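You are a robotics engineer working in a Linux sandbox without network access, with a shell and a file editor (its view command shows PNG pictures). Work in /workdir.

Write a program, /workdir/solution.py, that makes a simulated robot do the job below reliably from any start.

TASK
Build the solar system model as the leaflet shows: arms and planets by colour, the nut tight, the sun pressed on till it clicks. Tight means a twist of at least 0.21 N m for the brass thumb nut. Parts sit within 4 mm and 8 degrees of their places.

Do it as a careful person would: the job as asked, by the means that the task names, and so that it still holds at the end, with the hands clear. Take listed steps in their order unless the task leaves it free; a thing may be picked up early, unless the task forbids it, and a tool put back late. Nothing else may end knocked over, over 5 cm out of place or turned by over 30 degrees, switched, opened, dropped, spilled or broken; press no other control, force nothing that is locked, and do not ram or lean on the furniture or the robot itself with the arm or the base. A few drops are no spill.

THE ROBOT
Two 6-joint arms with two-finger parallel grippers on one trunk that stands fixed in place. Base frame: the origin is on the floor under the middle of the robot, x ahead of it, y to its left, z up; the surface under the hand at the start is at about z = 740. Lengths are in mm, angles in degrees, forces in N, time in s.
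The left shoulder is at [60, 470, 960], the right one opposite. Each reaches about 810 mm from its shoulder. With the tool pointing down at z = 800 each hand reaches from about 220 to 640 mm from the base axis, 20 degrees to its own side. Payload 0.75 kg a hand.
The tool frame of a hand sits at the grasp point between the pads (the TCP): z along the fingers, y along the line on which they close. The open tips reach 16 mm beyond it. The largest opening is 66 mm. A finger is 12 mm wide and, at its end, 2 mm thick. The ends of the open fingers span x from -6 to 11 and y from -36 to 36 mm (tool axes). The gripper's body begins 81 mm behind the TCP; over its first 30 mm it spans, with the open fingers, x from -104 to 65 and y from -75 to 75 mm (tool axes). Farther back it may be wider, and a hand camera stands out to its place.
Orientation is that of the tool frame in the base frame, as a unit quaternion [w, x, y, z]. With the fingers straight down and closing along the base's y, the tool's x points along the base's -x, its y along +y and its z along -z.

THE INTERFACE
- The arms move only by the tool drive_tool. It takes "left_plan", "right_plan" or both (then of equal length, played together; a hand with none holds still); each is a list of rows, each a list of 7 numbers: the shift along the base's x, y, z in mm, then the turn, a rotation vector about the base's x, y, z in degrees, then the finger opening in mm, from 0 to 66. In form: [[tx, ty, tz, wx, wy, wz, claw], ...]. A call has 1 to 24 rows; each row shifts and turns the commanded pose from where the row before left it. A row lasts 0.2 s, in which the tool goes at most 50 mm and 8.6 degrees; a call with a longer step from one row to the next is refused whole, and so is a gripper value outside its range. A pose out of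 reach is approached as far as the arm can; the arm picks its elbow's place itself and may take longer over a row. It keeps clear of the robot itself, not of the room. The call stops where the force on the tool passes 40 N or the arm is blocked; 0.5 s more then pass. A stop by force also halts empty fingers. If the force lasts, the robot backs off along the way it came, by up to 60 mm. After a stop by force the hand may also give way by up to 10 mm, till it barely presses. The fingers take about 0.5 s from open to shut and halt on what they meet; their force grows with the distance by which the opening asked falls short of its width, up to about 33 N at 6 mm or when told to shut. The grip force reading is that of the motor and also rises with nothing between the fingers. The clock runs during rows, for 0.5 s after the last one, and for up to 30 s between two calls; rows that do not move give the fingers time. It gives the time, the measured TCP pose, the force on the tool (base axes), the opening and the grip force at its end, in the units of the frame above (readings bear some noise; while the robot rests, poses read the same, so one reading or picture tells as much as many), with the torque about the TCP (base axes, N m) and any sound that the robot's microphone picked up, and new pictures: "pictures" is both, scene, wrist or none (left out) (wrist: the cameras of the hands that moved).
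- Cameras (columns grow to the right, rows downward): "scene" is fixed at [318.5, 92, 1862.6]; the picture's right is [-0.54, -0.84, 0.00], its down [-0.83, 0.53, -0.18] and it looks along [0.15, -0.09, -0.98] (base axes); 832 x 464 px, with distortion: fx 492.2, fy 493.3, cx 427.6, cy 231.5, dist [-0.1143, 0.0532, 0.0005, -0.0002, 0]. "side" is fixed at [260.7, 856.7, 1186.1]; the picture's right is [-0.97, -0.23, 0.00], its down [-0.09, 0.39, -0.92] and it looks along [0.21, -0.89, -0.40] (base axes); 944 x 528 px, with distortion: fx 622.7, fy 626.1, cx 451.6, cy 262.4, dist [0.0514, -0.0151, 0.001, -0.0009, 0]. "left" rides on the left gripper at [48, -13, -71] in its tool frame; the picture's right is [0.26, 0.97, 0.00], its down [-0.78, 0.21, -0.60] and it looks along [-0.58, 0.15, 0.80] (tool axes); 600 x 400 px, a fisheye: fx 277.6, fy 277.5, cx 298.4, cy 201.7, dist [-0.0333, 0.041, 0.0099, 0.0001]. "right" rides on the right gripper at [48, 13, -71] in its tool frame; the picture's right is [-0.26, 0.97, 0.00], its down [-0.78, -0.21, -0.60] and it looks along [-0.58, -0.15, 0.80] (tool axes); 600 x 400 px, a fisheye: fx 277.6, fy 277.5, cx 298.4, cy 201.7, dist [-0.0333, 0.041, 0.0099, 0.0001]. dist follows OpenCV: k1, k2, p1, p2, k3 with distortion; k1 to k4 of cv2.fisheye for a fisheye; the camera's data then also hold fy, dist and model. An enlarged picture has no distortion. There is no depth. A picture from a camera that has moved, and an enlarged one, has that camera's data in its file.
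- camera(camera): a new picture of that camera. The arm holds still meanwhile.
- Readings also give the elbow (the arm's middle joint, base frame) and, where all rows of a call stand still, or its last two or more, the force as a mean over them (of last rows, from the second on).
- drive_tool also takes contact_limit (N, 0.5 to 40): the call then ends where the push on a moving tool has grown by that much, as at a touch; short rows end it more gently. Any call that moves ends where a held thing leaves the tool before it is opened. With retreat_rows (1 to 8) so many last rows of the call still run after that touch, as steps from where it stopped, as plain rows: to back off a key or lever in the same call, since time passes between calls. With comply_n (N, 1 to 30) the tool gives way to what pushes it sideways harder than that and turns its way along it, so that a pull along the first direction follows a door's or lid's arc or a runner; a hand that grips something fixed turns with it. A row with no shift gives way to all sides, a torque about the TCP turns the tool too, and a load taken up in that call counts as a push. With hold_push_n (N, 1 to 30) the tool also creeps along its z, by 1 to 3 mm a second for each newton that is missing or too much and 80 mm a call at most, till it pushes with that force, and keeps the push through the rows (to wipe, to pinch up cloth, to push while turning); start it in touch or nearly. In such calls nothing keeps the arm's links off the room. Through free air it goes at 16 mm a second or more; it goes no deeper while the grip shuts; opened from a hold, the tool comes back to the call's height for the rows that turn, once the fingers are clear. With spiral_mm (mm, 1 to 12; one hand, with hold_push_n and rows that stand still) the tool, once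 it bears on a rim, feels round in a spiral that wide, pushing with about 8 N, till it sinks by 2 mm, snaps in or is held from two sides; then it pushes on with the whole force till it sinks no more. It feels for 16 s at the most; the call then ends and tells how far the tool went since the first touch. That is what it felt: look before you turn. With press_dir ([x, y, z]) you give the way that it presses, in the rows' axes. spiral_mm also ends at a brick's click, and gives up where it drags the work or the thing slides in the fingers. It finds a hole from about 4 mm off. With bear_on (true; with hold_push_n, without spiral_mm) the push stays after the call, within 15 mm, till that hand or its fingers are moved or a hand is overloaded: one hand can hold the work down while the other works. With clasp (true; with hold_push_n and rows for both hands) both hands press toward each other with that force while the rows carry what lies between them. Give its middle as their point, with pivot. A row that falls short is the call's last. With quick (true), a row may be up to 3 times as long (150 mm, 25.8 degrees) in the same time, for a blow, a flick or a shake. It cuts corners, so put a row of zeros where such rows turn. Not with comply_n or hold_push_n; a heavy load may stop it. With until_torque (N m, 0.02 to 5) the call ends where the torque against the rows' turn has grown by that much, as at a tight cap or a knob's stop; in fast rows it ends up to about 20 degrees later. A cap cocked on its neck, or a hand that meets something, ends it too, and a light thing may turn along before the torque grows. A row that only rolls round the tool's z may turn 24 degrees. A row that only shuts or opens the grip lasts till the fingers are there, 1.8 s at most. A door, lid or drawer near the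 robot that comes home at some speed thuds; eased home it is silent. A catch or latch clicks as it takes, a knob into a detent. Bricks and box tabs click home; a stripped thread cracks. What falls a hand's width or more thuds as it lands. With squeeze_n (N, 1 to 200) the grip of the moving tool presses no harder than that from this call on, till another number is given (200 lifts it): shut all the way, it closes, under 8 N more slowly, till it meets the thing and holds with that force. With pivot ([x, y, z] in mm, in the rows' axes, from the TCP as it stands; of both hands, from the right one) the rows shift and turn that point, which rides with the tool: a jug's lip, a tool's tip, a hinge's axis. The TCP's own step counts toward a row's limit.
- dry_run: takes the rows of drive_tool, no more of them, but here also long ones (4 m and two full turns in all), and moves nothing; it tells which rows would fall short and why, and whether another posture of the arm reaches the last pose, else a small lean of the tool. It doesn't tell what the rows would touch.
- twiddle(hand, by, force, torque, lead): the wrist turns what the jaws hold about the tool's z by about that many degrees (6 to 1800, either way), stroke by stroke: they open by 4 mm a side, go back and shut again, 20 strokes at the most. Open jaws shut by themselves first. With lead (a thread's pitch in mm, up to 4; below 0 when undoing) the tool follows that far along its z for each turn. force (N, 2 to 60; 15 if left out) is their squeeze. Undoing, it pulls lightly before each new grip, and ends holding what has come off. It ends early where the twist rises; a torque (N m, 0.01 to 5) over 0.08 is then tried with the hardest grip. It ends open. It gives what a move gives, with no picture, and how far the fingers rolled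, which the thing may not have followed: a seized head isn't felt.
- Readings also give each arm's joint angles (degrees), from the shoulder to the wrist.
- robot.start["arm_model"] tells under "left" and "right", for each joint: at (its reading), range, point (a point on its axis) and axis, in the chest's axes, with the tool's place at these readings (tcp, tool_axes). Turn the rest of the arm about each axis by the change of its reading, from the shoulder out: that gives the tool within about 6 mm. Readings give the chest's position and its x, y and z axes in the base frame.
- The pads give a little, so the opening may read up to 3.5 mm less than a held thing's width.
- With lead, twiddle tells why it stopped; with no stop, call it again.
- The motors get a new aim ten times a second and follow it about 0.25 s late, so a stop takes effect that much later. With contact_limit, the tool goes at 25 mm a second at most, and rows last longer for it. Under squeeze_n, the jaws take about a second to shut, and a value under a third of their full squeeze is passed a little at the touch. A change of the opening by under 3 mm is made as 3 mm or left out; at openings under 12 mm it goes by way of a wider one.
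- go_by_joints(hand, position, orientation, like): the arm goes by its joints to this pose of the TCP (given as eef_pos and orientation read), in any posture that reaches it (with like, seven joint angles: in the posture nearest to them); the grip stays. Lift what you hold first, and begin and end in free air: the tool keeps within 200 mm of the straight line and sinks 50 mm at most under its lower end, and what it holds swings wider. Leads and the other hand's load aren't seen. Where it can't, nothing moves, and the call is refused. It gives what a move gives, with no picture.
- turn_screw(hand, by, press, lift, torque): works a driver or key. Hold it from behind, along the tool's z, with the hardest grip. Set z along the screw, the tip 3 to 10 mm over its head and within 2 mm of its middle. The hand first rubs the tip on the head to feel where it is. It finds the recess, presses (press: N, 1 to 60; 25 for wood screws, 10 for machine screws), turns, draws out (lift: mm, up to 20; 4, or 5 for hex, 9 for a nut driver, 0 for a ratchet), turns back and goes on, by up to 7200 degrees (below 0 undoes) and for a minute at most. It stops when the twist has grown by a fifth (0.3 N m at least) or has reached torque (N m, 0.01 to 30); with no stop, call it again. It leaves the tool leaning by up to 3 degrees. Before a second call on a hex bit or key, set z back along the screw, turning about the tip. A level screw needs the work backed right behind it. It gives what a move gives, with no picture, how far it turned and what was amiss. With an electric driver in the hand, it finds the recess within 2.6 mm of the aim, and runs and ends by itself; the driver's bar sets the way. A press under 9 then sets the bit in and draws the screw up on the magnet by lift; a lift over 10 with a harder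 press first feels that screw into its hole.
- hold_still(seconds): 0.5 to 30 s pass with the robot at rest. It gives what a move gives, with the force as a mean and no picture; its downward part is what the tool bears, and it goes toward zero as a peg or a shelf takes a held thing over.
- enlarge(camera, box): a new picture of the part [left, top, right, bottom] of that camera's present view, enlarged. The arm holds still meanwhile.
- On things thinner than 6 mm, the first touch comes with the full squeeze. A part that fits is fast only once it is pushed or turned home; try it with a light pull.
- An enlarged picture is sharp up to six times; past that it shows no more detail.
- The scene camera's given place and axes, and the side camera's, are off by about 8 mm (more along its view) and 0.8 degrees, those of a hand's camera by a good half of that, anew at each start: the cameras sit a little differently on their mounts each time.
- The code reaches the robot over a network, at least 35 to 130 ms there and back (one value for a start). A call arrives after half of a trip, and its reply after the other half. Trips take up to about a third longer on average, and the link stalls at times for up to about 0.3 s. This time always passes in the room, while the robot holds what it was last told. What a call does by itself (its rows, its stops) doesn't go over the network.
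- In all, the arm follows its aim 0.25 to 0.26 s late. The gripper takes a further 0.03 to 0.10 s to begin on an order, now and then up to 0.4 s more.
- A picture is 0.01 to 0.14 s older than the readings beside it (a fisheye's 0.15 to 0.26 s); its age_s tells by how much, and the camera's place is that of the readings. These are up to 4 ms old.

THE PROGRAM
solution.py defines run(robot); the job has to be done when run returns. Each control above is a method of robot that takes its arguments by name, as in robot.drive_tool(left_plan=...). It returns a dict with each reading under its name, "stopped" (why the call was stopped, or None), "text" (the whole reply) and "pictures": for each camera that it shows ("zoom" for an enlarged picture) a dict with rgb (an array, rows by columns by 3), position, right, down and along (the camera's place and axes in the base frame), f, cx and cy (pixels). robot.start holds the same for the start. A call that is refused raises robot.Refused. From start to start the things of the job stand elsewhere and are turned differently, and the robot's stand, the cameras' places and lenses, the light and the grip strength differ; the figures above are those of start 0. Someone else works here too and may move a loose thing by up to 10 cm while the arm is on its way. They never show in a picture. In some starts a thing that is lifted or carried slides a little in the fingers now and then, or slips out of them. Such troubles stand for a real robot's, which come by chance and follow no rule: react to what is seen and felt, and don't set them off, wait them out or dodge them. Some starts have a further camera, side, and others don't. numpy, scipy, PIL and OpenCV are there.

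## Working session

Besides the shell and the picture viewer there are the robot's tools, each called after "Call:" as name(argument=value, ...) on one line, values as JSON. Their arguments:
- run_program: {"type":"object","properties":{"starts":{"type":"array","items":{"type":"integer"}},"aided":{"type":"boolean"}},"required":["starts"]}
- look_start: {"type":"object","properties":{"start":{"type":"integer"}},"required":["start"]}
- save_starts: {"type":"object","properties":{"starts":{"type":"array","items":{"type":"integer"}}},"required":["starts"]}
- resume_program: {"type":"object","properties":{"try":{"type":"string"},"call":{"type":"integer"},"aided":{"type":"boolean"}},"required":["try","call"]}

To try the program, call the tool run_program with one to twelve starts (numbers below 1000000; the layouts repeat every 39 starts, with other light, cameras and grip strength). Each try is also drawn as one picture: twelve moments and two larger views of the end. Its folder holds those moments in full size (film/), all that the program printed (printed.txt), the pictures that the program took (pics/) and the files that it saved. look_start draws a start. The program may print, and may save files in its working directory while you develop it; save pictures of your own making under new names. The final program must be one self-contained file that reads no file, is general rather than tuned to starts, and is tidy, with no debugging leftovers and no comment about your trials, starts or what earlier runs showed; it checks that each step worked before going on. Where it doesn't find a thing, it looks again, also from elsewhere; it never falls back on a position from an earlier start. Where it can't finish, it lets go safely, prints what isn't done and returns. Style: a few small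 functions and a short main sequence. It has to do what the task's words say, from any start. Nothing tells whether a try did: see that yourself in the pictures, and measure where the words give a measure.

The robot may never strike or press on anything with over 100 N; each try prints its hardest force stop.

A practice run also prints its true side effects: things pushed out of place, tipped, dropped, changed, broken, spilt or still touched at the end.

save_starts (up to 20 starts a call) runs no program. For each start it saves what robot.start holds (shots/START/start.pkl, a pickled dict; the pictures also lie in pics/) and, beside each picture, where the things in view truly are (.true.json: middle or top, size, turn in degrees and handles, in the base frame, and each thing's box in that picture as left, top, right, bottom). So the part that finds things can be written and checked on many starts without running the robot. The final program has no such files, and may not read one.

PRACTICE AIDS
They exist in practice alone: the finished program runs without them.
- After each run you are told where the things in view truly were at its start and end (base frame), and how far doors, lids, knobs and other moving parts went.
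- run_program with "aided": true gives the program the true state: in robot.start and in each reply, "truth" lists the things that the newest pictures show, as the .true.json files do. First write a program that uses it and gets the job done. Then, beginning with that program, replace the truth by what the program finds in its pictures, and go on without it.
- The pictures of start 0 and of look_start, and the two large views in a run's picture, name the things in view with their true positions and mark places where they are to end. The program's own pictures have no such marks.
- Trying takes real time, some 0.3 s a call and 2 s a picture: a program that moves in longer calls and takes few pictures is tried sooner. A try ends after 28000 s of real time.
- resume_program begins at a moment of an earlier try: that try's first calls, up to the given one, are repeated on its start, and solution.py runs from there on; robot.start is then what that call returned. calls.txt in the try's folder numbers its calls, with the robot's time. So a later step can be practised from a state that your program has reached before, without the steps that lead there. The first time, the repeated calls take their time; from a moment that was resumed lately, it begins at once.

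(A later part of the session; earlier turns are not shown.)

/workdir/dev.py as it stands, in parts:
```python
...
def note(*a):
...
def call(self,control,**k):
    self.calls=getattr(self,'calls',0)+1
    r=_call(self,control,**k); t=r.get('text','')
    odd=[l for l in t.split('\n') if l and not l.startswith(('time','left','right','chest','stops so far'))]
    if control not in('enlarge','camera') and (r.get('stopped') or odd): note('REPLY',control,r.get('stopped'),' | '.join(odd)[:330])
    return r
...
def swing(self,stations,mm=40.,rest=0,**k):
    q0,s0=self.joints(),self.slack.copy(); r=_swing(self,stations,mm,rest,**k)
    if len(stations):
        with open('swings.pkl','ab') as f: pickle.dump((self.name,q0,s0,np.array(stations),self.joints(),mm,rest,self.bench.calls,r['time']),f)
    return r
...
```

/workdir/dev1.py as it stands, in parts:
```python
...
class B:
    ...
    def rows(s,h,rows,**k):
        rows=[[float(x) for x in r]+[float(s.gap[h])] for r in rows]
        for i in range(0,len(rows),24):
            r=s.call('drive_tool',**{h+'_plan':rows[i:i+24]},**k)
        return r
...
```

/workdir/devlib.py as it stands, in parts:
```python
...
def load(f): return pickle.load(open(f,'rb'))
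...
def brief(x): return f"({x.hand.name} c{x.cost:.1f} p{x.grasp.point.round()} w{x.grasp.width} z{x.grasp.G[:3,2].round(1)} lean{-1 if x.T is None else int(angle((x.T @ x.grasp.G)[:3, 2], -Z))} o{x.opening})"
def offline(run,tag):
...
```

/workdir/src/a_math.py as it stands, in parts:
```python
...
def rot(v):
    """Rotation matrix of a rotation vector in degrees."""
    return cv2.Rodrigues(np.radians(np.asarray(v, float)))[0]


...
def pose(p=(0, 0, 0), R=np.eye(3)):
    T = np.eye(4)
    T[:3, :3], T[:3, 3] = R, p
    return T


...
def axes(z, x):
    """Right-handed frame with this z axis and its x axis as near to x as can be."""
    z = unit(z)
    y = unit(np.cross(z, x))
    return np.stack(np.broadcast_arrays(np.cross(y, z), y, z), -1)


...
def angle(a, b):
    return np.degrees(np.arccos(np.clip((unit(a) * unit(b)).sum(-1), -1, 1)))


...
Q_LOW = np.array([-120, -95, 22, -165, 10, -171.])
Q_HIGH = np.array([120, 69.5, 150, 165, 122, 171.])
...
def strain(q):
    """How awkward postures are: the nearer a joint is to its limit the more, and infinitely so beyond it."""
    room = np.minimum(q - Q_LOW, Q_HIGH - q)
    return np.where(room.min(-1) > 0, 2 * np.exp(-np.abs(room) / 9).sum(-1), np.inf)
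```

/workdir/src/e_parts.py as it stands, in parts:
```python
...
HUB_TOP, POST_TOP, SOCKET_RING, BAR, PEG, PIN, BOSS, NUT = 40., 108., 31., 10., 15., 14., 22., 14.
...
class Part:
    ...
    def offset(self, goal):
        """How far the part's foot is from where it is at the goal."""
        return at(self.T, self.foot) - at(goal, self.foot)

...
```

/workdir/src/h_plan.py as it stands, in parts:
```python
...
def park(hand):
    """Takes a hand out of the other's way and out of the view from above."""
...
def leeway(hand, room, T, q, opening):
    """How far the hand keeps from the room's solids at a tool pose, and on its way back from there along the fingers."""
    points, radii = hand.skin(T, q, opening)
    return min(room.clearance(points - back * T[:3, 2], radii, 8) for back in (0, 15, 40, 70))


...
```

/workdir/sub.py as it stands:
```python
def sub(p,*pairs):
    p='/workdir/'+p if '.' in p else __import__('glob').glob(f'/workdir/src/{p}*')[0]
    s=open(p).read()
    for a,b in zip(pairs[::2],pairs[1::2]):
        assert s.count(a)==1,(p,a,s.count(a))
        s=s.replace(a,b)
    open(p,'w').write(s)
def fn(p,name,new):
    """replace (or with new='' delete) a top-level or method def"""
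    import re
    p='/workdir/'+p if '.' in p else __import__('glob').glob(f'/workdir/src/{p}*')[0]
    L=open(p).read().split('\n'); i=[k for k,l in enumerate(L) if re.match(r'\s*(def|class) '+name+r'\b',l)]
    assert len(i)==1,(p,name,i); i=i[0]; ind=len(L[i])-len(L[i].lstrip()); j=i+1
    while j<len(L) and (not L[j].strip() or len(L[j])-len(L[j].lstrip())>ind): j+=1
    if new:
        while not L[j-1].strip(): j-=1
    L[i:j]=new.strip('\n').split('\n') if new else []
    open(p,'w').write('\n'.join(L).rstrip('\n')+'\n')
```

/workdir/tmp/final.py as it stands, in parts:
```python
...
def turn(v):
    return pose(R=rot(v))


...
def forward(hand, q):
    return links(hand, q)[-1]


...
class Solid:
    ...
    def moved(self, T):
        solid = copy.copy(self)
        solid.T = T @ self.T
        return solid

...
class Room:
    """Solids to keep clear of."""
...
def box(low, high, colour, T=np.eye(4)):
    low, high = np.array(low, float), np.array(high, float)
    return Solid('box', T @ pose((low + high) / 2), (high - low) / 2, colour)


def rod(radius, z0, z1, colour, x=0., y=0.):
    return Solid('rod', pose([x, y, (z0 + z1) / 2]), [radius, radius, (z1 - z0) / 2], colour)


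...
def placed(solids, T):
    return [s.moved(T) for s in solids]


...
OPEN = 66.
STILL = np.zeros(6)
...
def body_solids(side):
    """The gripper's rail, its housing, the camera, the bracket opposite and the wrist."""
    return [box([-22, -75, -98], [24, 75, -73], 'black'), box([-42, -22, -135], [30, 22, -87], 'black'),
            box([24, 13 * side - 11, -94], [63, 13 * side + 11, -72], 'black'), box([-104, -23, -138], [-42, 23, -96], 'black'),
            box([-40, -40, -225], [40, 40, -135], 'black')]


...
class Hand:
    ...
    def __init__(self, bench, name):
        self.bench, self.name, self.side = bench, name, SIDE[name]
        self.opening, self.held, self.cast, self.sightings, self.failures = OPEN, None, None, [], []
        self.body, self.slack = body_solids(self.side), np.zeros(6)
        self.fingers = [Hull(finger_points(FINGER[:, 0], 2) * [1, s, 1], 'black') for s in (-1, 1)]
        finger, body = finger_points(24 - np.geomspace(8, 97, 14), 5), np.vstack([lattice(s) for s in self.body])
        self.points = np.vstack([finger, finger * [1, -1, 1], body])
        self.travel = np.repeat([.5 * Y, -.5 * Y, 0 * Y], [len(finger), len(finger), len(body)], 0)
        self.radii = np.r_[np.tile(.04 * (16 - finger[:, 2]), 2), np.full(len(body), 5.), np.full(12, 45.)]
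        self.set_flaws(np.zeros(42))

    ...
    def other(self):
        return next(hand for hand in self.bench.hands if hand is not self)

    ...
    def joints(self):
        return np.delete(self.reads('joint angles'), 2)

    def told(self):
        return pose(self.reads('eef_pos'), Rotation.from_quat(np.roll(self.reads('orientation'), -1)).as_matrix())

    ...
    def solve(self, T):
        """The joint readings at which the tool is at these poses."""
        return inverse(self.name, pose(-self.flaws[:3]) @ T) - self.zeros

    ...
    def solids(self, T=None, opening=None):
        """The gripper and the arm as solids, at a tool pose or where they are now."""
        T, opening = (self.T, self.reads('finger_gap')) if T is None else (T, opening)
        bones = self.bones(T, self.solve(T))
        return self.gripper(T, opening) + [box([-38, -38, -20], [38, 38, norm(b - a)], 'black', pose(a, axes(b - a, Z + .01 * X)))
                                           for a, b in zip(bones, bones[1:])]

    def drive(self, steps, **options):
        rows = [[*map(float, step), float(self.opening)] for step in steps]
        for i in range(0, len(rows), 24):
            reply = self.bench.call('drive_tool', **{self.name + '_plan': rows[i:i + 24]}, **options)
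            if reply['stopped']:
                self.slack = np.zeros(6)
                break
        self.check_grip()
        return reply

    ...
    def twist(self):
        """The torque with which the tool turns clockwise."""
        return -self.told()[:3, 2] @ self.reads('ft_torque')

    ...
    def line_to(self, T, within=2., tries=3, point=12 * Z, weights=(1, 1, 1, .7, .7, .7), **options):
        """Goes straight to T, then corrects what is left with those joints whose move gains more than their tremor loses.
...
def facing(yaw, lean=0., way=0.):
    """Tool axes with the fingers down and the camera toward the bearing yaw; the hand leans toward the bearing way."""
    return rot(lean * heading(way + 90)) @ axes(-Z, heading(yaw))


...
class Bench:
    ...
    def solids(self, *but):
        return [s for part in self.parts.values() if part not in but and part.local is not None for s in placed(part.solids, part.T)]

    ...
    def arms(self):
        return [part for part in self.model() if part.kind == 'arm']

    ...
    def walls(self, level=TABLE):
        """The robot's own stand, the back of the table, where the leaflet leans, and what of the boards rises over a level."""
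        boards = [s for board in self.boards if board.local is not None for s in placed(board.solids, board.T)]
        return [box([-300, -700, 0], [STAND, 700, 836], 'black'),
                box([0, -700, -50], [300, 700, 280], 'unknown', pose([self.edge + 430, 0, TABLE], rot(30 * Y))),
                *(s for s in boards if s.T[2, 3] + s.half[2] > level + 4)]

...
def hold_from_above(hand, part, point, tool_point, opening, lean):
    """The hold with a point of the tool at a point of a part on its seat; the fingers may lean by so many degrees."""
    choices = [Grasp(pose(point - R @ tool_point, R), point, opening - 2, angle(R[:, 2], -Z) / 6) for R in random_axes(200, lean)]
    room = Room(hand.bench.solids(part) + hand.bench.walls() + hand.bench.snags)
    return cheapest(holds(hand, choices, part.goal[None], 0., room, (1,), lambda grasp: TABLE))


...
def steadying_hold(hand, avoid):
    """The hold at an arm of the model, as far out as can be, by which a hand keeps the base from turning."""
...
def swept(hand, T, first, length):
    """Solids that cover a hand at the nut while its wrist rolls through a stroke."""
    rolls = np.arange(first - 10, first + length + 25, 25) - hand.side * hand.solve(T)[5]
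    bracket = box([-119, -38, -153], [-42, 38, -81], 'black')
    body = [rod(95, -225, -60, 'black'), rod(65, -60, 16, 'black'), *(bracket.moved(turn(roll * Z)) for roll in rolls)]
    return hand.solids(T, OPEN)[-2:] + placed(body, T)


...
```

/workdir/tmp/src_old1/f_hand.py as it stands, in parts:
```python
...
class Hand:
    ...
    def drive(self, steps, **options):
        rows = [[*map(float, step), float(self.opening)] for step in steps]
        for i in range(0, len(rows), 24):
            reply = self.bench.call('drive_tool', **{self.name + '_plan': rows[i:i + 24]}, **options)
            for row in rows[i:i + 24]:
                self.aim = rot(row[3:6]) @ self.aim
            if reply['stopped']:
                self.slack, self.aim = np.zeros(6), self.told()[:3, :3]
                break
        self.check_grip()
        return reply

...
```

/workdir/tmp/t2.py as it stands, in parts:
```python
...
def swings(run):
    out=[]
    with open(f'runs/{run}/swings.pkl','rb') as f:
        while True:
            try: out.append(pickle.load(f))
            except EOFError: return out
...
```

```bash
cd /workdir && cat > tmp/st.py <<'E'
from devlib import *
import time
b=offline('047_start94','nut')
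nut=b.parts['nut']
hand=b.hands[1]; o=hand.other
hold = hold_from_above(hand, nut, (9 + nut.offset(nut.goal)[2]) * Z, 3 * Z, 46, 0)
sw=swept(hand, hold.T @ hold.grasp.G, -145,275)
print(Q_LOW,Q_HIGH)
for arm in b.arms():
    if arm.name.split()[0] not in ('mercury','venus','earth','mars','neptune'): continue
    for lean in range(12,80,12):
        for yaw in (0,180):
            R=rot(lean * Y) @ facing(yaw); point=arm.tip-[1,0,BAR/2]
            T=arm.T@pose(point-R@[2,0,11],R); q=o.solve(T)
            if yaw==0 or 1:
                print(arm.name,lean,yaw,q.round(),np.round(strain(q),1),np.round(strain(o.solve(pose(80*Z)@T)),1),np.round(strain(o.solve(T@pose(-90*Z))),1),round(leeway(o,Room(sw),T,q,22),1),round(leeway(o,Room(b.solids(arm)+b.walls()),T,q,22),1))
E
./py tmp/st.py; sed -n '/^def strain/,/^def /p' src/a_math.py; sed -n 108,140p src/e_parts.py | cut -c1-200
```

```text
[-120.  -95.   22. -165.   10. -171.] [120.   69.5 150.  165.  122.  171. ]
mercury arm 12 0 [ 49.  50.  61.  11.  65. -59.] 0.3 0.2 0.1 -84.2 8
mercury arm 12 180 [ 49.  50.  62.  12.  64. 121.] 0.3 0.2 0.1 -56.8 8
mercury arm 24 0 [ 45.  47.  70.  26.  56. -72.] 0.2 0.1 0.1 -67.7 8
mercury arm 24 180 [ 45.  47.  70.  27.  55. 107.] 0.2 0.1 0.1 -40.5 8
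mercury arm 36 0 [ 41.  46.  76.  45.  52. -89.] 0.2 0.1 0.1 -46.7 8
mercury arm 36 180 [41. 46. 77. 45. 52. 90.] 0.2 0.1 0.1 -21.1 8
mercury arm 48 0 [  38.   48.   80.   63.   53. -107.] 0.2 0.1 0.1 -34.2 8
mercury arm 48 180 [38. 48. 81. 63. 53. 72.] 0.2 0.1 0.1 -4.5 8
mercury arm 60 0 [  35.   51.   82.   78.   59. -122.] 0.3 0.1 0.1 -14.9 8
mercury arm 60 180 [35. 51. 82. 78. 59. 58.] 0.3 0.1 0.1 8 8
mercury arm 72 0 [  33.   56.   82.   90.   68. -132.] 0.5 0.1 0.3 8 8
mercury arm 72 180 [33. 56. 81. 90. 68. 48.] 0.5 0.1 0.2 8 -9.2
venus arm 12 0 [57. 39. 82.  1. 48. -1.] 0.1 0.0 0.0 -84.2 8
venus arm 12 180 [ 57.  39.  84.   1.  47. 179.] inf inf inf -45.5 8
venus arm 24 0 [57. 34. 95.  4. 28. -4.] 0.3 0.1 0.1 -58.9 8
venus arm 24 180 [ 57.  34.  96.   4.  28. 176.] inf inf inf -34.1 8
venus arm 36 0 [ 56.  32. 106.  23.   9. -23.] inf 0.7 1.3 -38.9 8
venus arm 36 180 [ 56.  32. 106.  26.   8. 154.] inf inf 2.4 -13.6 8
venus arm 48 0 [  56.   32.  113.  166.   17. -166.] inf inf 3.2 -27.2 8
venus arm 48 180 [ 56.  33. 114. 167.  18.  13.] inf inf 2.6 4.3 8
venus arm 60 0 [  56.   36.  119.  172.   37. -173.] inf inf inf -4.8 8
venus arm 60 180 [ 56.  36. 119. 172.  38.   7.] inf inf inf 8 8
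venus arm 72 0 [  55.   42.  120.  174.   57. -175.] inf inf inf 8 -9.8
venus arm 72 180 [ 55.  43. 120. 174.  58.   5.] inf inf inf 8 -12.4
earth arm 12 0 [ 68.  45.  72. -11.  58.  61.] 0.1 0.1 0.1 -73.9 8
earth arm 12 180 [  68.   44.   73.  -11.   58. -118.] 0.1 0.1 0.1 -36.5 8
earth arm 24 0 [ 72.  42.  81. -28.  49.  77.] 0.1 0.1 0.1 -50.2 7.8
earth arm 24 180 [  72.   41.   82.  -28.   48. -103.] 0.1 0.1 0.1 -24.0 -1.4
earth arm 36 0 [ 76.  41.  88. -49.  44.  98.] 0.1 0.1 0.1 -37.8 -9.0
earth arm 36 180 [ 76.  41.  88. -49.  44. -82.] 0.1 0.1 0.1 -6.2 -31.7
earth arm 48 0 [ 79.  42.  92. -70.  47. 119.] 0.2 0.1 0.1 -20.1 -23.2
earth arm 48 180 [ 79.  42.  92. -71.  47. -60.] 0.2 0.1 0.1 8 -56.2
earth arm 60 0 [ 82.  46.  94. -87.  55. 136.] 0.2 0.1 0.2 7.3 -41.8
earth arm 60 180 [ 82.  46.  94. -87.  55. -43.] 0.2 0.1 0.2 8 -75.8
earth arm 72 0 [ 84.  51.  94. -98.  65. 147.] 0.4 0.2 0.4 8 -64.1
earth arm 72 180 [ 84.  51.  94. -98.  65. -32.] 0.3 0.1 0.3 8 -100.4
mars arm 12 0 [ 72.  75.  11. -12.  97. 102.] inf inf inf -63.1 8
mars arm 12 180 [ 72.  75.  11. -12.  97. -77.] inf inf inf -39.2 8
mars arm 24 0 [ 76.  76.  11. -23.  99. 105.] inf inf inf -39.0 8
mars arm 24 180 [ 76.  77.  11. -23.  99. -75.] inf inf inf -15.4 -1.4
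mars arm 36 0 [ 79.  78.  11. -35. 102. 107.] inf inf inf -30.8 -2.5
mars arm 36 180 [ 79.  79.  11. -35. 102. -72.] inf inf inf 0.0 -31.7
mars arm 48 0 [ 82.  81.  11. -46. 105. 109.] inf inf inf -6.9 -19.0
mars arm 48 180 [ 82.  81.  11. -46. 105. -71.] inf inf inf 8 -54.2
mars arm 60 0 [ 84.  84.  11. -57. 108. 110.] inf inf inf 8 -36.3
mars arm 60 180 [ 84.  84.  11. -57. 108. -70.] inf inf inf 8 -73.7
mars arm 72 0 [ 85.  87.  11. -67. 111. 110.] inf inf inf 8 -59.9
mars arm 72 180 [ 85.  88.  11. -67. 111. -70.] inf inf inf 8 -98.9
neptune arm 12 0 [  39.   75.   11.   11.   99. -107.] inf inf inf -27.3 8
neptune arm 12 180 [39. 76. 11. 11. 99. 73.] inf inf inf 8 8
neptune arm 24 0 [  36.   77.   11.   22.  103. -108.] inf inf inf -8.3 8
neptune arm 24 180 [ 35.  77.  11.  22. 103.  71.] inf inf inf 8 8
neptune arm 36 0 [  33.   78.   11.   33.  108. -109.] inf inf inf 8 8
neptune arm 36 180 [ 32.  79.  11.  33. 108.  70.] inf inf inf 8 8
neptune arm 48 0 [  30.   81.   11.   43.  112. -109.] inf inf inf 8 8
neptune arm 48 180 [ 30.  81.  11.  43. 112.  70.] inf inf inf 8 8
neptune arm 60 0 [  29.   84.   11.   54.  116. -108.] inf inf inf 8 -4.2
neptune arm 60 180 [ 28.  84.  11.  54. 116.  71.] inf inf inf 8 -17.0
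neptune arm 72 0 [  27.   87.   11.   65.  120. -106.] inf inf inf 8 -49.2
neptune arm 72 180 [ 27.  87.  11.  64. 120.  73.] inf inf inf 8 -52.0
def strain(q):
    """How awkward postures are: the nearer a joint is to its limit the more, and infinitely so beyond it."""
    room = np.minimum(q - Q_LOW, Q_HIGH - q)
    return np.where(room.min(-1) > 0, 2 * np.exp(-np.abs(room) / 9).sum(-1), np.inf)
                base, turn(45 * index * Z) @ pose([SOCKET_RING, 0, HUB_TOP]), PEG, (BAR, 2))


def make_ball(name, kind, colour, radius, stem, length, on, foot, stroke, more=()):
    reach = radius + length
    lying = np.degrees(np.arccos(radius / np.hypot(reach, stem)) + np.arctan2(stem, reach))
    solids = [ball(radius - .15, 0, colour), rod(stem, -reach, -.8 * radius, colour), *more]
    handles = [Handle(0 * Z, 0 * Z, 2 * radius, X + Y + (1 if more else .1) * Z, lean, (5, 9), 0) for lean in (.4, .6, 2)]
    handles += [Handle((4 - reach) * Z, (8 - reach) * Z, 2 * stem, X + Y, 9, (9, 13), .5)]
    handles += [Handle(0 * Z, 0 * Z, 2 * radius, X + Y + Z, 9, depths, MAKESHIFT) for depths in ((5, 9), (9, 13.5), (12, 13.5))]
    return Part(name, kind, solids, handles, [(0, 0, 0), (0, 0, 0), (lying, 0, 0), (lying, 0, 0), (115, 0, 0), (160, 0, 0)],
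                on, pose(foot + reach * Z), stroke, (.9 * radius, .85 * radius))


def make_parts():
    base = make_base()
    parts = [base]
    for i, (name, (colour, paint, length, radius)) in enumerate(PLANETS.items()):
        arm = make_arm(name, colour, length, base, i)
        ledge = [rod(21.5, -5, -2, paint)] * (name == 'saturn')
        parts += [arm, make_ball(name, 'ball', paint, radius, 6.3, 15.4, arm, [length - 12, 0, BAR], PIN, ledge)]
    clamp = HUB_TOP + BAR
    parts += [make_ball('sun', 'sun', 'sun', 28.2, 7.9, 12.1, base, (POST_TOP - 12) * Z, 13),
              Part('clamp disc', 'disc', [rod(39.5, 0, 3.5, 'navy'), rod(11, 3.5, BOSS, 'navy'), rod(4.3, BOSS, BOSS + .05, 'unknown')],
                   [Handle(13 * Z, 15 * Z, 22, X + Y, .3, (8, 11), 0)], on=base, seat=pose(clamp * Z), stroke=POST_TOP - clamp, crown=(3.5, 40)),
              Part('nut', 'nut', [rod(14.7, 4, NUT, 'brass'), rod(8.7, 0, 4, 'brass'), rod(4.1, NUT, NUT + .05, 'unknown')],
                   [Handle(9 * Z, 9 * Z, 29.4, X + Y, 0, (9, 10), 0)], on=base, seat=pose((clamp + BOSS) * Z), stroke=POST_TOP - clamp - BOSS),
              Part('ring', 'ring', [rod(29, 0, 4, 'brown'), rod(19.5, 4, 4.05, 'unknown')],
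                   [Handle(2 * Z, 2 * Z, 58, X + Y, lean, (depth, 14), 0) for lean, depth in ((.1, 12), (.5, 9))], seat=pose(-2 * Z), stroke=16, crown=(4, 46))]
    parts = {part.name: part for part in parts}
    parts['ring'].on = parts['saturn']
    return parts
```

```bash
cd /workdir && sed -n '/^def make_base/,/^def make_ball/p' src/e_parts.py | cut -c1-220; cat > tmp/st.py <<'E'
from devlib import *
import devlib,time
def swept2(hand, T, first, length):
    rolls = np.linspace(first - 8, first + length + 8, length // 20 + 2) - hand.side * hand.solve(T)[5]
    parts = [box([-119, -38, -153], [76, 38, -81], 'black'), box([-37, -90, -113], [39, 90, -60], 'black'), box([0, -38, -110], [76, 38, -60], 'black'), box([-45, -65, -60], [40, 65, -10], 'black')]
    body = [rod(60, -225, -60, 'black'), rod(42, -60, 16, 'black'), *(part.moved(turn(roll * Z)) for roll in rolls for part in parts)]
    return hand.solids(T, OPEN)[-2:] + placed(body, T)
b=offline('047_start94','nut')
nut=b.parts['nut']
hand=b.hands[1]; o=hand.other
hold = hold_from_above(hand, nut, (9 + nut.offset(nut.goal)[2]) * Z, 3 * Z, 46, 0)
for first,length in [(first, length) for length in (275, 190, 110, 60) for first in range(-145, 140 - length, 42)]:
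    t=time.time();print(first,length,brief(steadying_hold(o, swept2(hand, hold.T @ hold.grasp.G, first, length))),round(time.time()-t,1))
E
./py tmp/st.py
```

```text
def make_base():
    solids = [rod(79.2, 0, 18, 'navy'), rod(46, 18, HUB_TOP, 'wood'), rod(3.8, HUB_TOP, POST_TOP - 1.5, 'unknown')]
    for i, (colour, *_) in enumerate(PLANETS.values()):
        solids += placed([box([-5.28, -5.28, HUB_TOP], [5.28, 5.28, HUB_TOP + .05], 'hole', pose(SOCKET_RING * X)),
                          rod(10.07, 18, 18.05, colour, 61.45)], turn(45 * i * Z))
    return Part('base', 'base', solids, [Handle(64 * Z, 72 * Z, 8, X + Y, .4, (6, 10), 0)])


def make_arm(name, colour, length, base, index):
    solids = [box([-5.8, -5.85, 0], [length - 6.2, 5.85, 9.8], colour), box([-5, -5, -15], [5, 5, 0], colour),
              rod(2.75, 9.8, 23.5, 'brass', length - 12)]
    near, far = np.array([2, 0, BAR / 2]), np.array([length - 14, 0, BAR / 2])
    handles = [Handle(near, near + 22 * X, 12, Y, .4, (10.5, 14), 0), Handle(near, far, 12, Y, .6, (10.5, 14), .2),
               Handle(near, far, BAR, Z, 1, (10.5, 14), .2), Handle(-9 * Z, -11 * Z, 10, X, 9, (10.5, 14), 1)]
    overall = [((BAR - PEG) / 2 * Z, BAR + PEG, Z), (far + [2, 0, PIN / 2], BAR + PIN, Z), ((near + far) / 2, length, X)]
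    handles += [Handle(point, point, width, closing, 9, (10.5, 14), MAKESHIFT) for point, width, closing in overall if width < 60]
    return Part(name + ' arm', 'arm', solids, handles, [(0, 0, 0), (0, 5, 0), (90, 0, 0), (-90, 0, 0)],
                base, turn(45 * index * Z) @ pose([SOCKET_RING, 0, HUB_TOP]), PEG, (BAR, 2))


def make_ball(name, kind, colour, radius, stem, length, on, foot, stroke, more=()):
-145 275 (left cinf p[40.  0.  5.] w12 z[ 0.4  0.  -0.9] lean-1 oNone) 3.0
-145 190 (left cinf p[40.  0.  5.] w12 z[ 0.4  0.  -0.9] lean-1 oNone) 2.5
-103 190 (left cinf p[40.  0.  5.] w12 z[ 0.4  0.  -0.9] lean-1 oNone) 2.3
-61 190 (left cinf p[40.  0.  5.] w12 z[ 0.4  0.  -0.9] lean-1 oNone) 2.3
-145 110 (left cinf p[40.  0.  5.] w12 z[ 0.4  0.  -0.9] lean-1 oNone) 1.8
-103 110 (left cinf p[40.  0.  5.] w12 z[ 0.4  0.  -0.9] lean-1 oNone) 1.8
-61 110 (left cinf p[40.  0.  5.] w12 z[ 0.4  0.  -0.9] lean-1 oNone) 1.8
-19 110 (left cinf p[40.  0.  5.] w12 z[ 0.4  0.  -0.9] lean-1 oNone) 1.9
23 110 (left c7.5 p[40.  0.  5.] w12 z[-0.9  0.  -0.5] lean59 o28) 1.9
-145 60 (left c6.6 p[40.  0.  5.] w12 z[-0.9  0.  -0.5] lean59 o28) 1.6
-103 60 (left cinf p[40.  0.  5.] w12 z[ 0.4  0.  -0.9] lean-1 oNone) 1.5
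-61 60 (left cinf p[40.  0.  5.] w12 z[ 0.4  0.  -0.9] lean-1 oNone) 1.6
-19 60 (left cinf p[40.  0.  5.] w12 z[ 0.4  0.  -0.9] lean-1 oNone) 1.6
23 60 (left c7.5 p[40.  0.  5.] w12 z[-0.9  0.  -0.5] lean59 o28) 1.4
65 60 (left c6.6 p[40.  0.  5.] w12 z[-0.9  0.  -0.5] lean59 o28) 1.5
```

```bash
cd /workdir && sed -n '916,920p' runs/047_start68/calls.txt | cut -c1-300; cat dev.py | head -70; sed -n '/^class Bench/,/def solids/p' src/g_bench.py
```

```text
916 1989.7 s drive_tool
917 1995.9 s drive_tool
918 2000.8 s drive_tool
919 2002.2 s drive_tool
920 2005.3 s drive_tool


# ---------------------------------------------------------------- dev
import sys, pickle, time, os, traceback
np.set_printoptions(precision=1,suppress=True,linewidth=200)
LOG=None; BENCH=None; T0=time.time(); NV=[0]; LIMIT=[40]
def fmt(x):
    if isinstance(x,(float,np.floating)): return '%.2f'%x
    return str(x)
CAP=[1e9]
def note(*a):
    global LOG
    if a[0]=='STATE' and time.time()-T0>CAP[0]: raise Hopeless('dev time')
    LOG=LOG or open('log.txt','w',buffering=1)
    if a[0]=='TROUBLE':
        LIMIT[0]-=1
        if not isinstance(a[1],Trouble): a=(*a,traceback.format_exc()[-700:])
        if LIMIT[0]<0: LOG.write(f'{a}\n'); raise Hopeless('dev limit')
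    LOG.write('[%d c%d t%.0f] '%(time.time()-T0,getattr(BENCH,'calls',0),BENCH.readings['time'] if BENCH else 0)+' '.join(map(fmt,a))+'\n')
def brief(x): return f"({x.hand.name} c{x.cost:.1f} p{x.grasp.point.round()} w{x.grasp.width} z{x.grasp.G[:3,2].round(1)} lean{-1 if x.T is None else int(angle((x.T @ x.grasp.G)[:3, 2], -Z))} o{x.opening})"
_call=Bench.call
def call(self,control,**k):
    self.calls=getattr(self,'calls',0)+1
    r=_call(self,control,**k); t=r.get('text','')
    odd=[l for l in t.split('\n') if l and not l.startswith(('time','left','right','chest','stops so far'))]
    if control not in('enlarge','camera') and (r.get('stopped') or odd): note('REPLY',control,r.get('stopped'),' | '.join(odd)[:330])
    return r
Bench.call=call
_swing=Hand.swing
def swing(self,stations,mm=40.,rest=0,**k):
    q0,s0=self.joints(),self.slack.copy(); r=_swing(self,stations,mm,rest,**k)
    if len(stations):
        with open('swings.pkl','ab') as f: pickle.dump((self.name,q0,s0,np.array(stations),self.joints(),mm,rest,self.bench.calls,r['time']),f)
    return r
Hand.swing=swing
_picture=Hand.picture
def keep(v,name='scene'):
    v.n=NV[0]; NV[0]+=1
    d=dict(v.__dict__); d['rgb']=np.clip(v.rgb+.5,0,255).astype(np.uint8); d.pop('cells'); d['hiders']=[s.__dict__ for s in v.hiders]
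    d['parts']={n:p.T for n,p in BENCH.parts.items() if p.local is not None}; d['hand']=name; d['tools']={h.name:h.T for h in BENCH.hands}
    d['rgb']=cv2.imencode('.jpg',d['rgb'][...,::-1],[1,95])[1]; d['carriers']={n:p.carrier.name for n,p in BENCH.parts.items() if p.carrier}
    pickle.dump(d,open(f'v{v.n:03d}.pkl','wb')); note('pic',v.n,d['hand']); return v
def picture(self,*a): return keep(_picture(self,*a),self.name)
Hand.picture=picture
def save(b,tag):
    name=lambda c:None if c is None else c.name
    tag=tag.replace(' ','_')
    pickle.dump(dict(time=b.readings['time'],q=[h.joints() for h in b.hands],slack=[h.slack for h in b.hands],edge=b.edge,boards=[x.local for x in b.boards],places=b.places,rim=b.rim,site=b.site,hands={h.name:(h.flaws,h.cast,h.opening,name(h.held)) for h in b.hands},
        parts={n:(name(p.carrier),p.local,tuple(p.grasp) if getattr(p,'grasp',None) else None) for n,p in b.parts.items()}),open(f'state_{tag}.pkl','wb')); note('STATE',tag)
def restore(b,f):
    d=pickle.load(open(f,'rb')); b.edge=d['edge']; b.places=d.get('places'); b.rim=d.get('rim'); b.site=d.get('site'); al={**b.parts,**{h.name:h for h in b.hands},None:None}
    for x,l in zip(b.boards,d.get('boards',[])): x.local=l
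    for h in b.hands: fl,h.cast,h.opening,held=d['hands'][h.name]; h.set_flaws(fl); h.held=al[held]
    for n,(c,l,g) in d['parts'].items(): p=b.parts[n]; p.carrier,p.local,p.grasp=al[c],l,Grasp(*g) if g else None
def resume(b):
    import glob
    for f in sorted(glob.glob('../*/state_*.pkl'))[::-1]:
        d=pickle.load(open(f,'rb'))
        if abs(d.get('time',-9)-b.readings['time'])<3 and np.abs(np.array(d['q'])-[h.joints() for h in b.hands]).max()<3:
            restore(b,f); note('RESUMED',f)
            for h,s in zip(b.hands,d['slack']): h.slack=s
            return True
_init=Bench.__init__
def init(self,robot):
    global BENCH
    _init(self,robot); BENCH=self
Bench.__init__=init
_run=run
def run(robot):
    global build
class Bench:
    """The robot with its two hands, and all that is known of the parts on the table."""

    def __init__(self, robot):
        self.robot, self.readings = robot, robot.start
        self.hands = [Hand(self, name) for name in SIDE]
        self.parts, self.boards = make_parts(), make_boards()
        self.base, self.site, self.edge, self.places, self.rim = self.parts['base'], None, 210., None, None
        self.snags, self.clicked = [], False

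    def call(self, control, **arguments):
        try:
            reply = getattr(self.robot, control)(**arguments)
        except self.robot.Refused as refusal:
            raise Trouble(f'the robot refused a move: {refusal}')
        if 'left_eef_pos' in reply:
            self.readings = reply
        self.clicked |= any('heard' in line and ('click' in line or 'snap' in line) for line in reply['text'].splitlines())
        return reply

    def free_hand(self, point):
        """The empty hand that is best placed for a point."""
        return min((hand for hand in self.hands if not hand.held), key=lambda hand: norm(shoulder(hand.name) - point))

    def solids(self, *but):
```

```bash
cd /workdir && sed -n 70,100p dev.py; cat x9.py; cat > tmp/e1.py <<'E'
from sub import *
sub('f_',"""            if reply['stopped']:
                self.slack = np.zeros(6)
                break
""","""            for row in rows[i:i + 24]:
                self.aim = rot(row[3:6]) @ self.aim
            if reply['stopped']:
                self.slack, self.aim = np.zeros(6), self.told()[:3, 2]
                break
""",
"self.body, self.slack = body_solids(self.side), np.zeros(6)","self.body, self.slack, self.aim = body_solids(self.side), np.zeros(6), self.told()[:3, 2]")
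E
PYTHONPATH=. python3 tmp/e1.py; grep -n -A3 '^def rot' src/a_math.py
cat > x10.py <<'E'
def experiment(b):
    for hand in b.hands:
        middle=np.array([380,-60*hand.side,930.]); 
        park(hand.other) if 0 else hand.other.swing([hand.other.solve(pose([230, -480 * hand.other.side, 1060], facing(180 - 20 * hand.other.side)))])
        hand.swing([hand.solve(pose(middle,facing(180)))])
        for mode in ('told','aim','told','aim','aim'):
            out=[]
            for deg,rate in ((None,23),(275,6)):
                hand.line_to(pose(middle, axes(-Z, hand.T[:3, 0])), within=1.5, tries=4, point=0 * Z, mm=8)
                deg=deg or -145-hand.side*hand.joints()[5]
                T=hand.T; ax=hand.aim if mode=='aim' else hand.told()[:3,2]; n=int(abs(deg)/rate)+1
                off=angle(hand.aim,hand.told()[:3,2])
                if mode=='told': hand.slack=np.zeros(6)
                try: hand.drive([np.r_[0,0,0,ax*deg/n]]*n)
                except Trouble as t: note(t)
                note(hand.name,mode,int(deg),'start',T[:3,3]-middle,'aim off',off,'wander',hand.T[:3,3]-T[:3,3],angle(hand.T[:3,2],T[:3,2]))
    tw=[]
    for _ in range(10): hand.drive([STILL]*5); tw.append(hand.twist())
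    note('still',np.array(tw)*100,np.std(tw)*100); tw=[]
    for _ in range(10): b.call('hold_still',seconds=2); tw.append(hand.twist())
    note('hold',np.array(tw)*100,np.std(tw)*100)
E
./mk x10.py
```

```text
    global build
    if 'experiment' in globals(): build=experiment
    try: _run(robot)
    except Exception: note(traceback.format_exc()); print("EXC")
    import resource; note('END cpu',time.process_time(),'rss',resource.getrusage(0).ru_maxrss//1000)
LIMIT[0]=26; CAP[0]=10500
27:def rot(v):
28-    """Rotation matrix of a rotation vector in degrees."""
29-    return cv2.Rodrigues(np.radians(np.asarray(v, float)))[0]
30-
--
32:def rotvec(R):
33-    return Rotation.from_matrix(R[:3, :3]).as_rotvec(degrees=True)
34-
35-
```

Call:
run_program(starts=[68])

```text
start 68: the program ran to its end; ended at 257 s after 118 calls; force stops 0; side effects: none; picture: runs/048_start68/film.png
truly, at the start (base frame, mm): solar system base middle [551.0, -36.0, 794.0], turned 2.0 degrees; mercury arm middle [430.0, 389.0, 757.0], turned 28.0 degrees; venus arm middle [637.0, 394.0, 757.0], turned -30.0 degrees; earth arm middle [343.0, 294.0, 757.0], turned -114.0 degrees; mars arm middle [495.0, 190.0, 757.0], turned 67.0 degrees; jupiter arm middle [498.0, 419.0, 757.0], turned 178.0 degrees; saturn arm middle [378.0, 414.0, 757.0], turned -86.0 degrees; uranus arm middle [571.0, 309.0, 757.0], turned 59.0 degrees; neptune arm middle [452.0, 260.0, 771.0], turned -85.0 degrees; mercury ball middle [467.0, -281.0, 767.0], turned 140.0 degrees; venus ball middle [549.0, -327.0, 770.0], turned -117.0 degrees; earth ball middle [605.0, -338.0, 771.0], turned 10.0 degrees; mars ball middle [400.0, -187.0, 758.0], turned 123.0 degrees; jupiter ball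 middle [430.0, -346.0, 781.0], turned 142.0 degrees; saturn ball middle [384.0, -254.0, 777.0], turned 21.0 degrees; uranus ball middle [447.0, -421.0, 774.0], turned -150.0 degrees
truly, at the end (base frame, mm): solar system base middle [551.0, -36.0, 794.0], turned 2.0 degrees; mercury arm middle [430.0, 389.0, 757.0], turned 28.0 degrees; venus arm middle [637.0, 394.0, 757.0], turned -30.0 degrees; earth arm middle [343.0, 294.0, 757.0], turned -114.0 degrees; mars arm middle [495.0, 190.0, 757.0], turned 67.0 degrees; jupiter arm middle [498.0, 419.0, 757.0], turned 178.0 degrees; saturn arm middle [378.0, 414.0, 757.0], turned -86.0 degrees; uranus arm middle [571.0, 309.0, 757.0], turned 59.0 degrees; neptune arm middle [452.0, 260.0, 771.0], turned -85.0 degrees; mercury ball middle [467.0, -281.0, 767.0], turned 140.0 degrees; venus ball middle [549.0, -327.0, 770.0], turned -117.0 degrees; earth ball middle [605.0, -338.0, 771.0], turned 10.0 degrees; mars ball middle [400.0, -187.0, 758.0], turned 123.0 degrees; jupiter ball middle [430.0, -346.0, 781.0], turned 142.0 degrees; saturn ball middle [384.0, -254.0, 777.0], turned 21.0 degrees; uranus ball middle [447.0, -421.0, 774.0], turned -150.0 degrees
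The model is built.
```

```bash
cd /workdir && cut -d']' -f2- runs/048_start68/log.txt | tr -s ' ' | cut -c1-140
```

```text
 left told -92 start [-0.7 0.4 -0.3] aim off 0.56 wander [0.4 2.2 8.4] 2.14
 left told 275 start [ 0.4 0.5 -1.1] aim off 2.54 wander [1.1 0.5 2.2] 3.14
 left aim -275 start [-1.6 1.5 -3. ] aim off 2.02 wander [ 0.7 1.1 -7.3] 1.17
 left aim 275 start [ 1.2 -0.7 3.6] aim off 2.46 wander [0.6 0.2 6.4] 1.43
 left told -274 start [-0.8 -0.7 -1. ] aim off 3.90 wander [ 0.9 -0.2 3.6] 3.41
 left told 275 start [0.4 0.7 1. ] aim off 1.46 wander [ -0.8 -1.6 -10.2] 1.48
 left aim -274 start [-0.2 0.4 -0.1] aim off 2.51 wander [-2.9 1.8 -3.1] 1.11
 left aim 275 start [ 0.7 -0.3 -0.2] aim off 1.08 wander [-0.1 2.3 -4. ] 2.22
 left aim -275 start [-0.1 -0.1 -0.3] aim off 1.73 wander [ -2.6 1.4 -10.2] 1.28
 left aim 275 start [0.8 0.7 1.2] aim off 1.93 wander [0.8 3.2 2.6] 1.29
 right told -196 start [ 0.6 -0.1 -1.2] aim off 0.48 wander [ 0.4 -1. 5.3] 2.68
 right told 275 start [-0.5 -1.5 -2.2] aim off 2.37 wander [-2.6 -0.7 -4.6] 2.38
 right aim -275 start [ 0.2 0.2 -0.8] aim off 0.90 wander [ 1.6 -3.3 -2.5] 1.97
 right aim 275 start [ 0.1 0.2 -1.1] aim off 2.25 wander [-0. -1.9 -2.2] 1.10
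 right told -275 start [ 0. 0.9 -0.6] aim off 1.20 wander [ 2.2 -2.3 -5.7] 1.27
 right told 275 start [-0.2 -0.4 -0.4] aim off 3.68 wander [-1. 2.2 0.9] 3.43
 right aim -275 start [-1.2 -0.8 0.3] aim off 1.90 wander [-0.3 -0.5 5.8] 1.30
 right aim 275 start [ 0.4 1.9 -0.9] aim off 2.36 wander [-1. -1.5 -1.8] 0.81
 right aim -275 start [ 0.1 0.2 -0.2] aim off 1.31 wander [-0.2 -2.4 2.7] 1.44
 right aim 275 start [ 0.3 0.7 -0.1] aim off 2.65 wander [ 0.8 -1.6 -0.9] 1.54
 still [ 6.2 2.2 0.2 3.1 4.3 -1. 1.2 -1.8 0.1 4. ] 2.43
 hold [-1. 0.1 0.9 2. 1. 0. 0.9 0.9 1. -0.1] 0.78
 END cpu 3.59 rss 188
```

```bash
cd /workdir && cp src_bak_047/f_hand.py src/f_hand.py; cat > tmp/tw2.py <<'E'
import glob,re,sys
import numpy as np
for d in sorted(glob.glob('runs/%s'%sys.argv[1])):
    L=open(d+'/log.txt').read().split('\n'); cur=[]; out=[]
    for i,l in enumerate(L):
        if '] twist' in l: w=l.split(']')[1].split(); cur.append(float(w[1]))
        if '] stroke' in l:
            w=l.split(']')[1].split()
            out.append('P%d/%d'%(100*np.mean(cur),100*np.convolve(cur,np.ones(3)/3).max()) if cur else '%d:%d'%(abs(float(w[1])*(1 if 'right' in hand else -1)+145),100*float(w[2]))); cur=[]
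        if 'nut holds' in l: hand=l.split('(')[1]; out.append('|')
    if out: print(d[5:],' '.join(out))
E
python3 tmp/tw2.py '04[4567]_start*'
```

```text
044_start114 | 274:-4 276:8 274:10 49:3 P3/5 272:1 275:3 273:11 275:5 122:-9 P3/7 177:-21 P28/39 P17/21 P9/20
044_start119 | 274:12 275:7 274:10 275:7 276:5 275:6 276:16 95:-7 P5/7 65:-13 P6/7 75:-22 P15/17 P23/27 P29/38
044_start124 | 273:4 276:7 274:4 275:5 275:8 274:6 274:4 274:19 88:-14 P8/10 123:-10 P11/13 P17/19 P33/43
044_start15 | 273:5 275:-1 275:3 275:6 274:6 276:10 275:8 258:-19 P13/21 P16/20 P16/20
044_start17 | 273:8 275:4 274:1 275:6 276:4 273:-1 275:7 252:-22 P18/23 P16/27 P18/23
044_start18 | 273:7 276:10 273:7 275:13 275:5 275:7 276:8 251:-21 P11/17 P20/25 P27/32
044_start19 | 272:2 275:9 275:11 275:5 274:5 274:6 276:4 247:-15 P22/32 P22/32 P18/24
044_start86 | 272:8 275:2 275:7 275:8 273:5 275:7 276:5 273:10 251:-17 P17/23 P23/33 P31/38
044_start89 | 278:6 278:9 278:1 278:12 278:8 278:6 278:9 278:6 276:13 279:5 278:12 277:10 277:8 277:11 277:13 278:10 277:9 278:12 278:6 273:-13 P14/17 P29/33 P30/37
044_start91 | 272:6 276:-5 272:10 274:10 273:1 275:12 273:5 253:-13 P18/22 P19/22 P19/25
045_start21 | 273:-1 275:-4 273:12 275:0 274:9 273:11 274:16 20:-5 P9/12 P9/13 P12/14 P8/10 186:-15 P20/26 | 18:-15 P18/29 P20/31 P19/30
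045_start22 | 272:4 275:4 275:8 275:5 276:9 274:5 276:10 255:-25 P21/32 P17/30 P30/40
045_start23 | 273:0 274:8 276:8 274:-2 273:10 276:8 276:5 142:4 P7/10 74:-11 P12/15 P11/13 P15/23
045_start24 | 274:4 273:5 273:9 276:-1 275:2 276:9 274:9 270:-14 P20/30 P17/28 P23/27
045_start25 | 273:12 275:10 276:0 274:-2 275:8 275:-2 275:3 246:-14 P22/27 P21/27 P39/47
045_start26 | 272:5 275:8 275:9 274:14 275:8 274:7 210:1 P2/3 271:18 73:-15 P18/20 P9/13 P3/6 19:1 P2/6 17:2 | | 13:-17 P25/30 P19/24 P17/22
045_start27 | 274:4 274:6 276:7 273:7 275:-2 273:14 276:3 272:18 32:-12 P22/28 P21/35 P20/30
045_start28 | 273:5 275:3 274:3 274:5 275:5 274:7 274:9 103:-8 P5/7 133:-12 P8/10 11:-12 P26/39 P36/47 P38/48
045_start57 | 272:6 274:10 275:9 275:9 274:10 275:8 275:2 244:-26 P14/30 P24/28 P20/30
046_start202 | 273:14 275:6 274:9 275:6 275:8 273:10 276:7 260:-15 P20/26 P22/25 P22/25
046_start30 | 273:9 275:6 276:9 275:6 275:6 275:10 275:10 274:5 252:-27 P23/30 P23/44 P-6/0
046_start31 | 274:-1 274:2 275:3 275:5 274:7 275:0 275:13 240:-21 P37/47 P24/37 P20/23
046_start32 | 273:5 274:5 275:5 276:2 275:4 274:10 276:0 251:-20 P19/26 | 16:-10 P27/32 P20/30 P18/25
046_start62 | 272:1 275:2 275:6 272:9 275:2 275:6 275:-1 67:-12 P10/13 P3/5 116:-10 P14/16 P10/13 P6/11 P10/14 P30/36
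046_start64 | 273:6 274:12 277:5 274:12 274:0 275:7 274:8 260:-22 P26/33 P22/27 P23/35
046_start65 | 272:9 275:6 275:2 274:0 275:7 274:1 274:6 126:-14 P4/6 62:-14 P12/13 P9/12 P18/22 P15/20
046_start66 | 273:2 274:12 276:14 273:7 275:8 276:8 274:13 78:-10 P1/5 | 198:-11 P18/25 P23/34 P24/32
046_start92 | 273:1 275:-1 273:5 276:7 275:9 274:9 275:6 273:-3 P27/33 P21/28 P22/30
047_start131 | 274:9 275:5 276:-2 276:3 274:6 275:5 275:2 90:-10 P7/9 171:-3 P20/33 P2/10 P6/8
047_start35 | 273:5 274:5 275:4 275:0 275:4 275:1 275:3 274:8 258:-13 P25/32 P38/45 P29/39
047_start37 | 272:8 276:1 276:7 274:10 276:7 274:3 275:11 44:-9 P9/13 P6/9 214:-16 P33/42 P26/38 P27/34
047_start38 | 273:7 276:11 273:9 274:10 276:8 273:6 275:2 253:-16 P16/22 P11/18 P17/26
047_start48 | 273:9 275:11 276:-3 275:3 273:0 276:13 273:9 257:-19 P25/27 P25/30 P22/30
047_start68 | 273:6 276:7 274:9 275:12 276:9 274:8 276:11 89:-8 P10/13 P8/11 177:-6 P9/19 P4/10 P13/13
047_start72 | 272:5 275:7 276:2 274:6 274:4 276:8 274:8 242:-16 P33/42 P16/28 P11/19
047_start73 | 273:5 273:5 275:6 274:4 275:9 275:8 274:8 132:-10 P4/7 99:-19 P28/38 P24/35 P26/32
047_start78 | 272:4 274:11 275:12 274:-1 276:0 275:-1 275:4 275:13 53:-12 P6/10 P5/8 P5/7 P6/8 P6/10 P9/11 P11/11 P11/12 P7/11 P7/12 P10/12 P7/10 69:-12 P18/24 P14/18 P18/26
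047_start94 | 273:5 275:7 276:5 275:11 275:5 273:6 274:6 274:21 5:-19 P14/20 P15/20 P18/24
047_start98 | 273:9 275:5 274:2 275:1 274:0 274:4 275:8 248:-19 P24/36 P19/28 P12/21
```

```bash
cd /workdir && for s in 68 94; do n=$(grep -n 'passed its limit' runs/047_start$s/log.txt | cut -d: -f1); sed -n "$((n-4)),$((n+7))p" runs/047_start$s/log.txt | cut -c1-420; done; grep -l 'passed its limit' runs/04[3456]*/log.txt; cat > tmp/sw2.py <<'E'
from devlib import *
import pickle
for run,cs in (('047_start68',range(252,262)),):
    f=open(f'runs/{run}/swings.pkl','rb')
    try:
        while 1:
            n,q0,s0,st,q1,mm,rest,c,t=pickle.load(f)
            if c in cs: print(c,n,mm,'q0',q0,'goal',st[-1],'first',st[0],'q1',q1,forward(n,q0)[:3,3],forward(n,q1)[:3,3])
    except EOFError: pass
E
./py tmp/sw2.py
```

```text
[798 c247 t614] pic 85 right
[802 c247 t614] stem neptune 10.30 6.63 0.28
[802 c247 t614] locate neptune 2 0.65 [ 527.4 -170.2  768.9] 0 0.67
[814 c256 t631] gap 7.70 8.00 [-1.  -1.1 -1.  -1.9  0.3 -0.1]
[816 c258 t634] REPLY drive_tool stopped in row 4 (right hand): the force on the tool passed its limit at 40 N (the readings are from after the stop); the commanded pose is now the measured one stopped in row 4 (right hand): the force on the tool passed its limit at 40 N (the readings are from after the stop); the commanded pose is now the measured one
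[829 c265 t647] pic 86 right
[829 c265 t647] locate base 0.72 [  0.4   5.4   0.    0.    0.  -17.3]
[829 c265 t647] dragged [ 24.4 -10.    0. ] -176.48
[833 c267 t652] pic 87 left
[838 c270 t660] pic 88 left
[842 c270 t660] locate mars arm 2 0.35 [480.  194.8 756.3] 90 0.10
[851 c270 t660] PLAN mars arm 1007 7.50 (left c1.9 p[47.  0.  5.] w10.0 z[-0.1 -1.   0. ] lean4 o20.0) (right c2.8 p[9. 0. 5.] w12.0 z[ 0.  0. -1.] lean1 o22.0)
[942 c308 t765] pic 98 right
[946 c308 t765] stem sun 18.92 18.07 0.15
[946 c308 t765] locate sun 2 0.55 [ 354.  -490.4  763.9] 58 1.14
[962 c318 t787] gap 7.60 8.00 [-1.1  0.4 -1.5  0.7  0.1  0.7]
[965 c320 t789] REPLY drive_tool stopped in row 4 (left hand): the force on the tool passed its limit at 40 N (the readings are from after the stop); the commanded pose is now the measured one stopped in row 4 (left hand): the force on the tool passed its limit at 40 N (the readings are from after the stop); the commanded pose is now the measured one
[985 c328 t808] pic 99 right
[985 c328 t808] locate base 0.70 [ 0.1 -2.2  0.   0.   0.  20.4]
[985 c328 t808] dragged [14.6  8.4  0. ] 73.69
[989 c330 t812] pic 100 left
[995 c333 t819] pic 101 left
[999 c333 t819] locate mars arm 2 0.27 [516.2 269.3 770.2] 0 0.41
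[1004 c335 t825] pic 102 left
runs/044_start124/log.txt
252 right 40.0 q0 [ 36.1  55.1  39.9  19.3  64.4 -37.6] goal [ 36.1   55.1   38.97  18.81  65.04 -37.4 ] first [ 36.1   55.1   38.97  18.81  65.04 -37.4 ] q1 [ 36.1  54.9  37.1  18.2  66.4 -36.7] [550.39 -38.77 879.51] [554.38 -38.79 896.49]
253 right 15 q0 [ 36.1  54.9  37.1  18.2  66.4 -36.7] goal [ 36.17  57.81  45.37  19.87  55.74 -40.  ] first [ 36.12  55.34  40.86  18.72  62.38 -37.86] q1 [ 36.2  57.2  47.5  20.7  54.6 -41.3] [554.38 -38.79 896.49] [548.97 -40.86 819.38]
254 right 15 q0 [ 36.2  57.2  47.5  20.7  54.6 -41.3] goal [ 36.2   57.2   46.68  20.32  54.6  -40.57] first [ 36.2   57.2   46.68  20.32  54.6  -40.57] q1 [ 36.2  57.2  47.2  19.8  54.7 -40.2] [548.97 -40.86 819.38] [550.97 -42.28 820.32]
255 right 15 q0 [ 36.2  57.2  47.2  19.8  54.7 -40.2] goal [ 35.82  57.2   47.2   21.95  54.05 -41.87] first [ 35.82  57.2   47.2   21.95  54.05 -41.87] q1 [ 35.8  57.2  47.   21.7  54.  -41.5] [550.97 -42.28 820.32] [554.21 -39.95 824.24]
257 right 40.0 q0 [ 35.8  57.2  47.1  22.1  53.8 -41.9] goal [ 35.76  56.49  46.64  23.58  53.27 -41.89] first [ 35.76  56.49  46.64  23.58  53.27 -41.89] q1 [ 35.8  57.1  47.1  22.5  53.6 -41.6] [553.94 -39.04 824.23] [554.22 -37.75 826.02]
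258 right 15 q0 [ 35.8  57.1  47.1  22.5  53.6 -41.6] goal [ 45.4   35.41  88.58  21.68  33.47 -37.3 ] first [ 37.    55.18  50.23  20.08  53.46 -39.99] q1 [ 36.3  55.5  50.1  21.2  52.8 -40.9] [554.22 -37.75 826.02] [547.   -40.93 824.56]
259 right 8 q0 [ 36.3  55.5  50.1  21.2  52.8 -40.9] goal [ 45.36  35.53  88.26  21.6   33.64 -37.22] first [ 37.59  50.99  58.88  21.54  48.46 -41.03] q1 [ 42.9  35.7  88.4  21.3  32.5 -36.9] [547.   -40.93 824.56] [440.45 -63.29 823.27]
```

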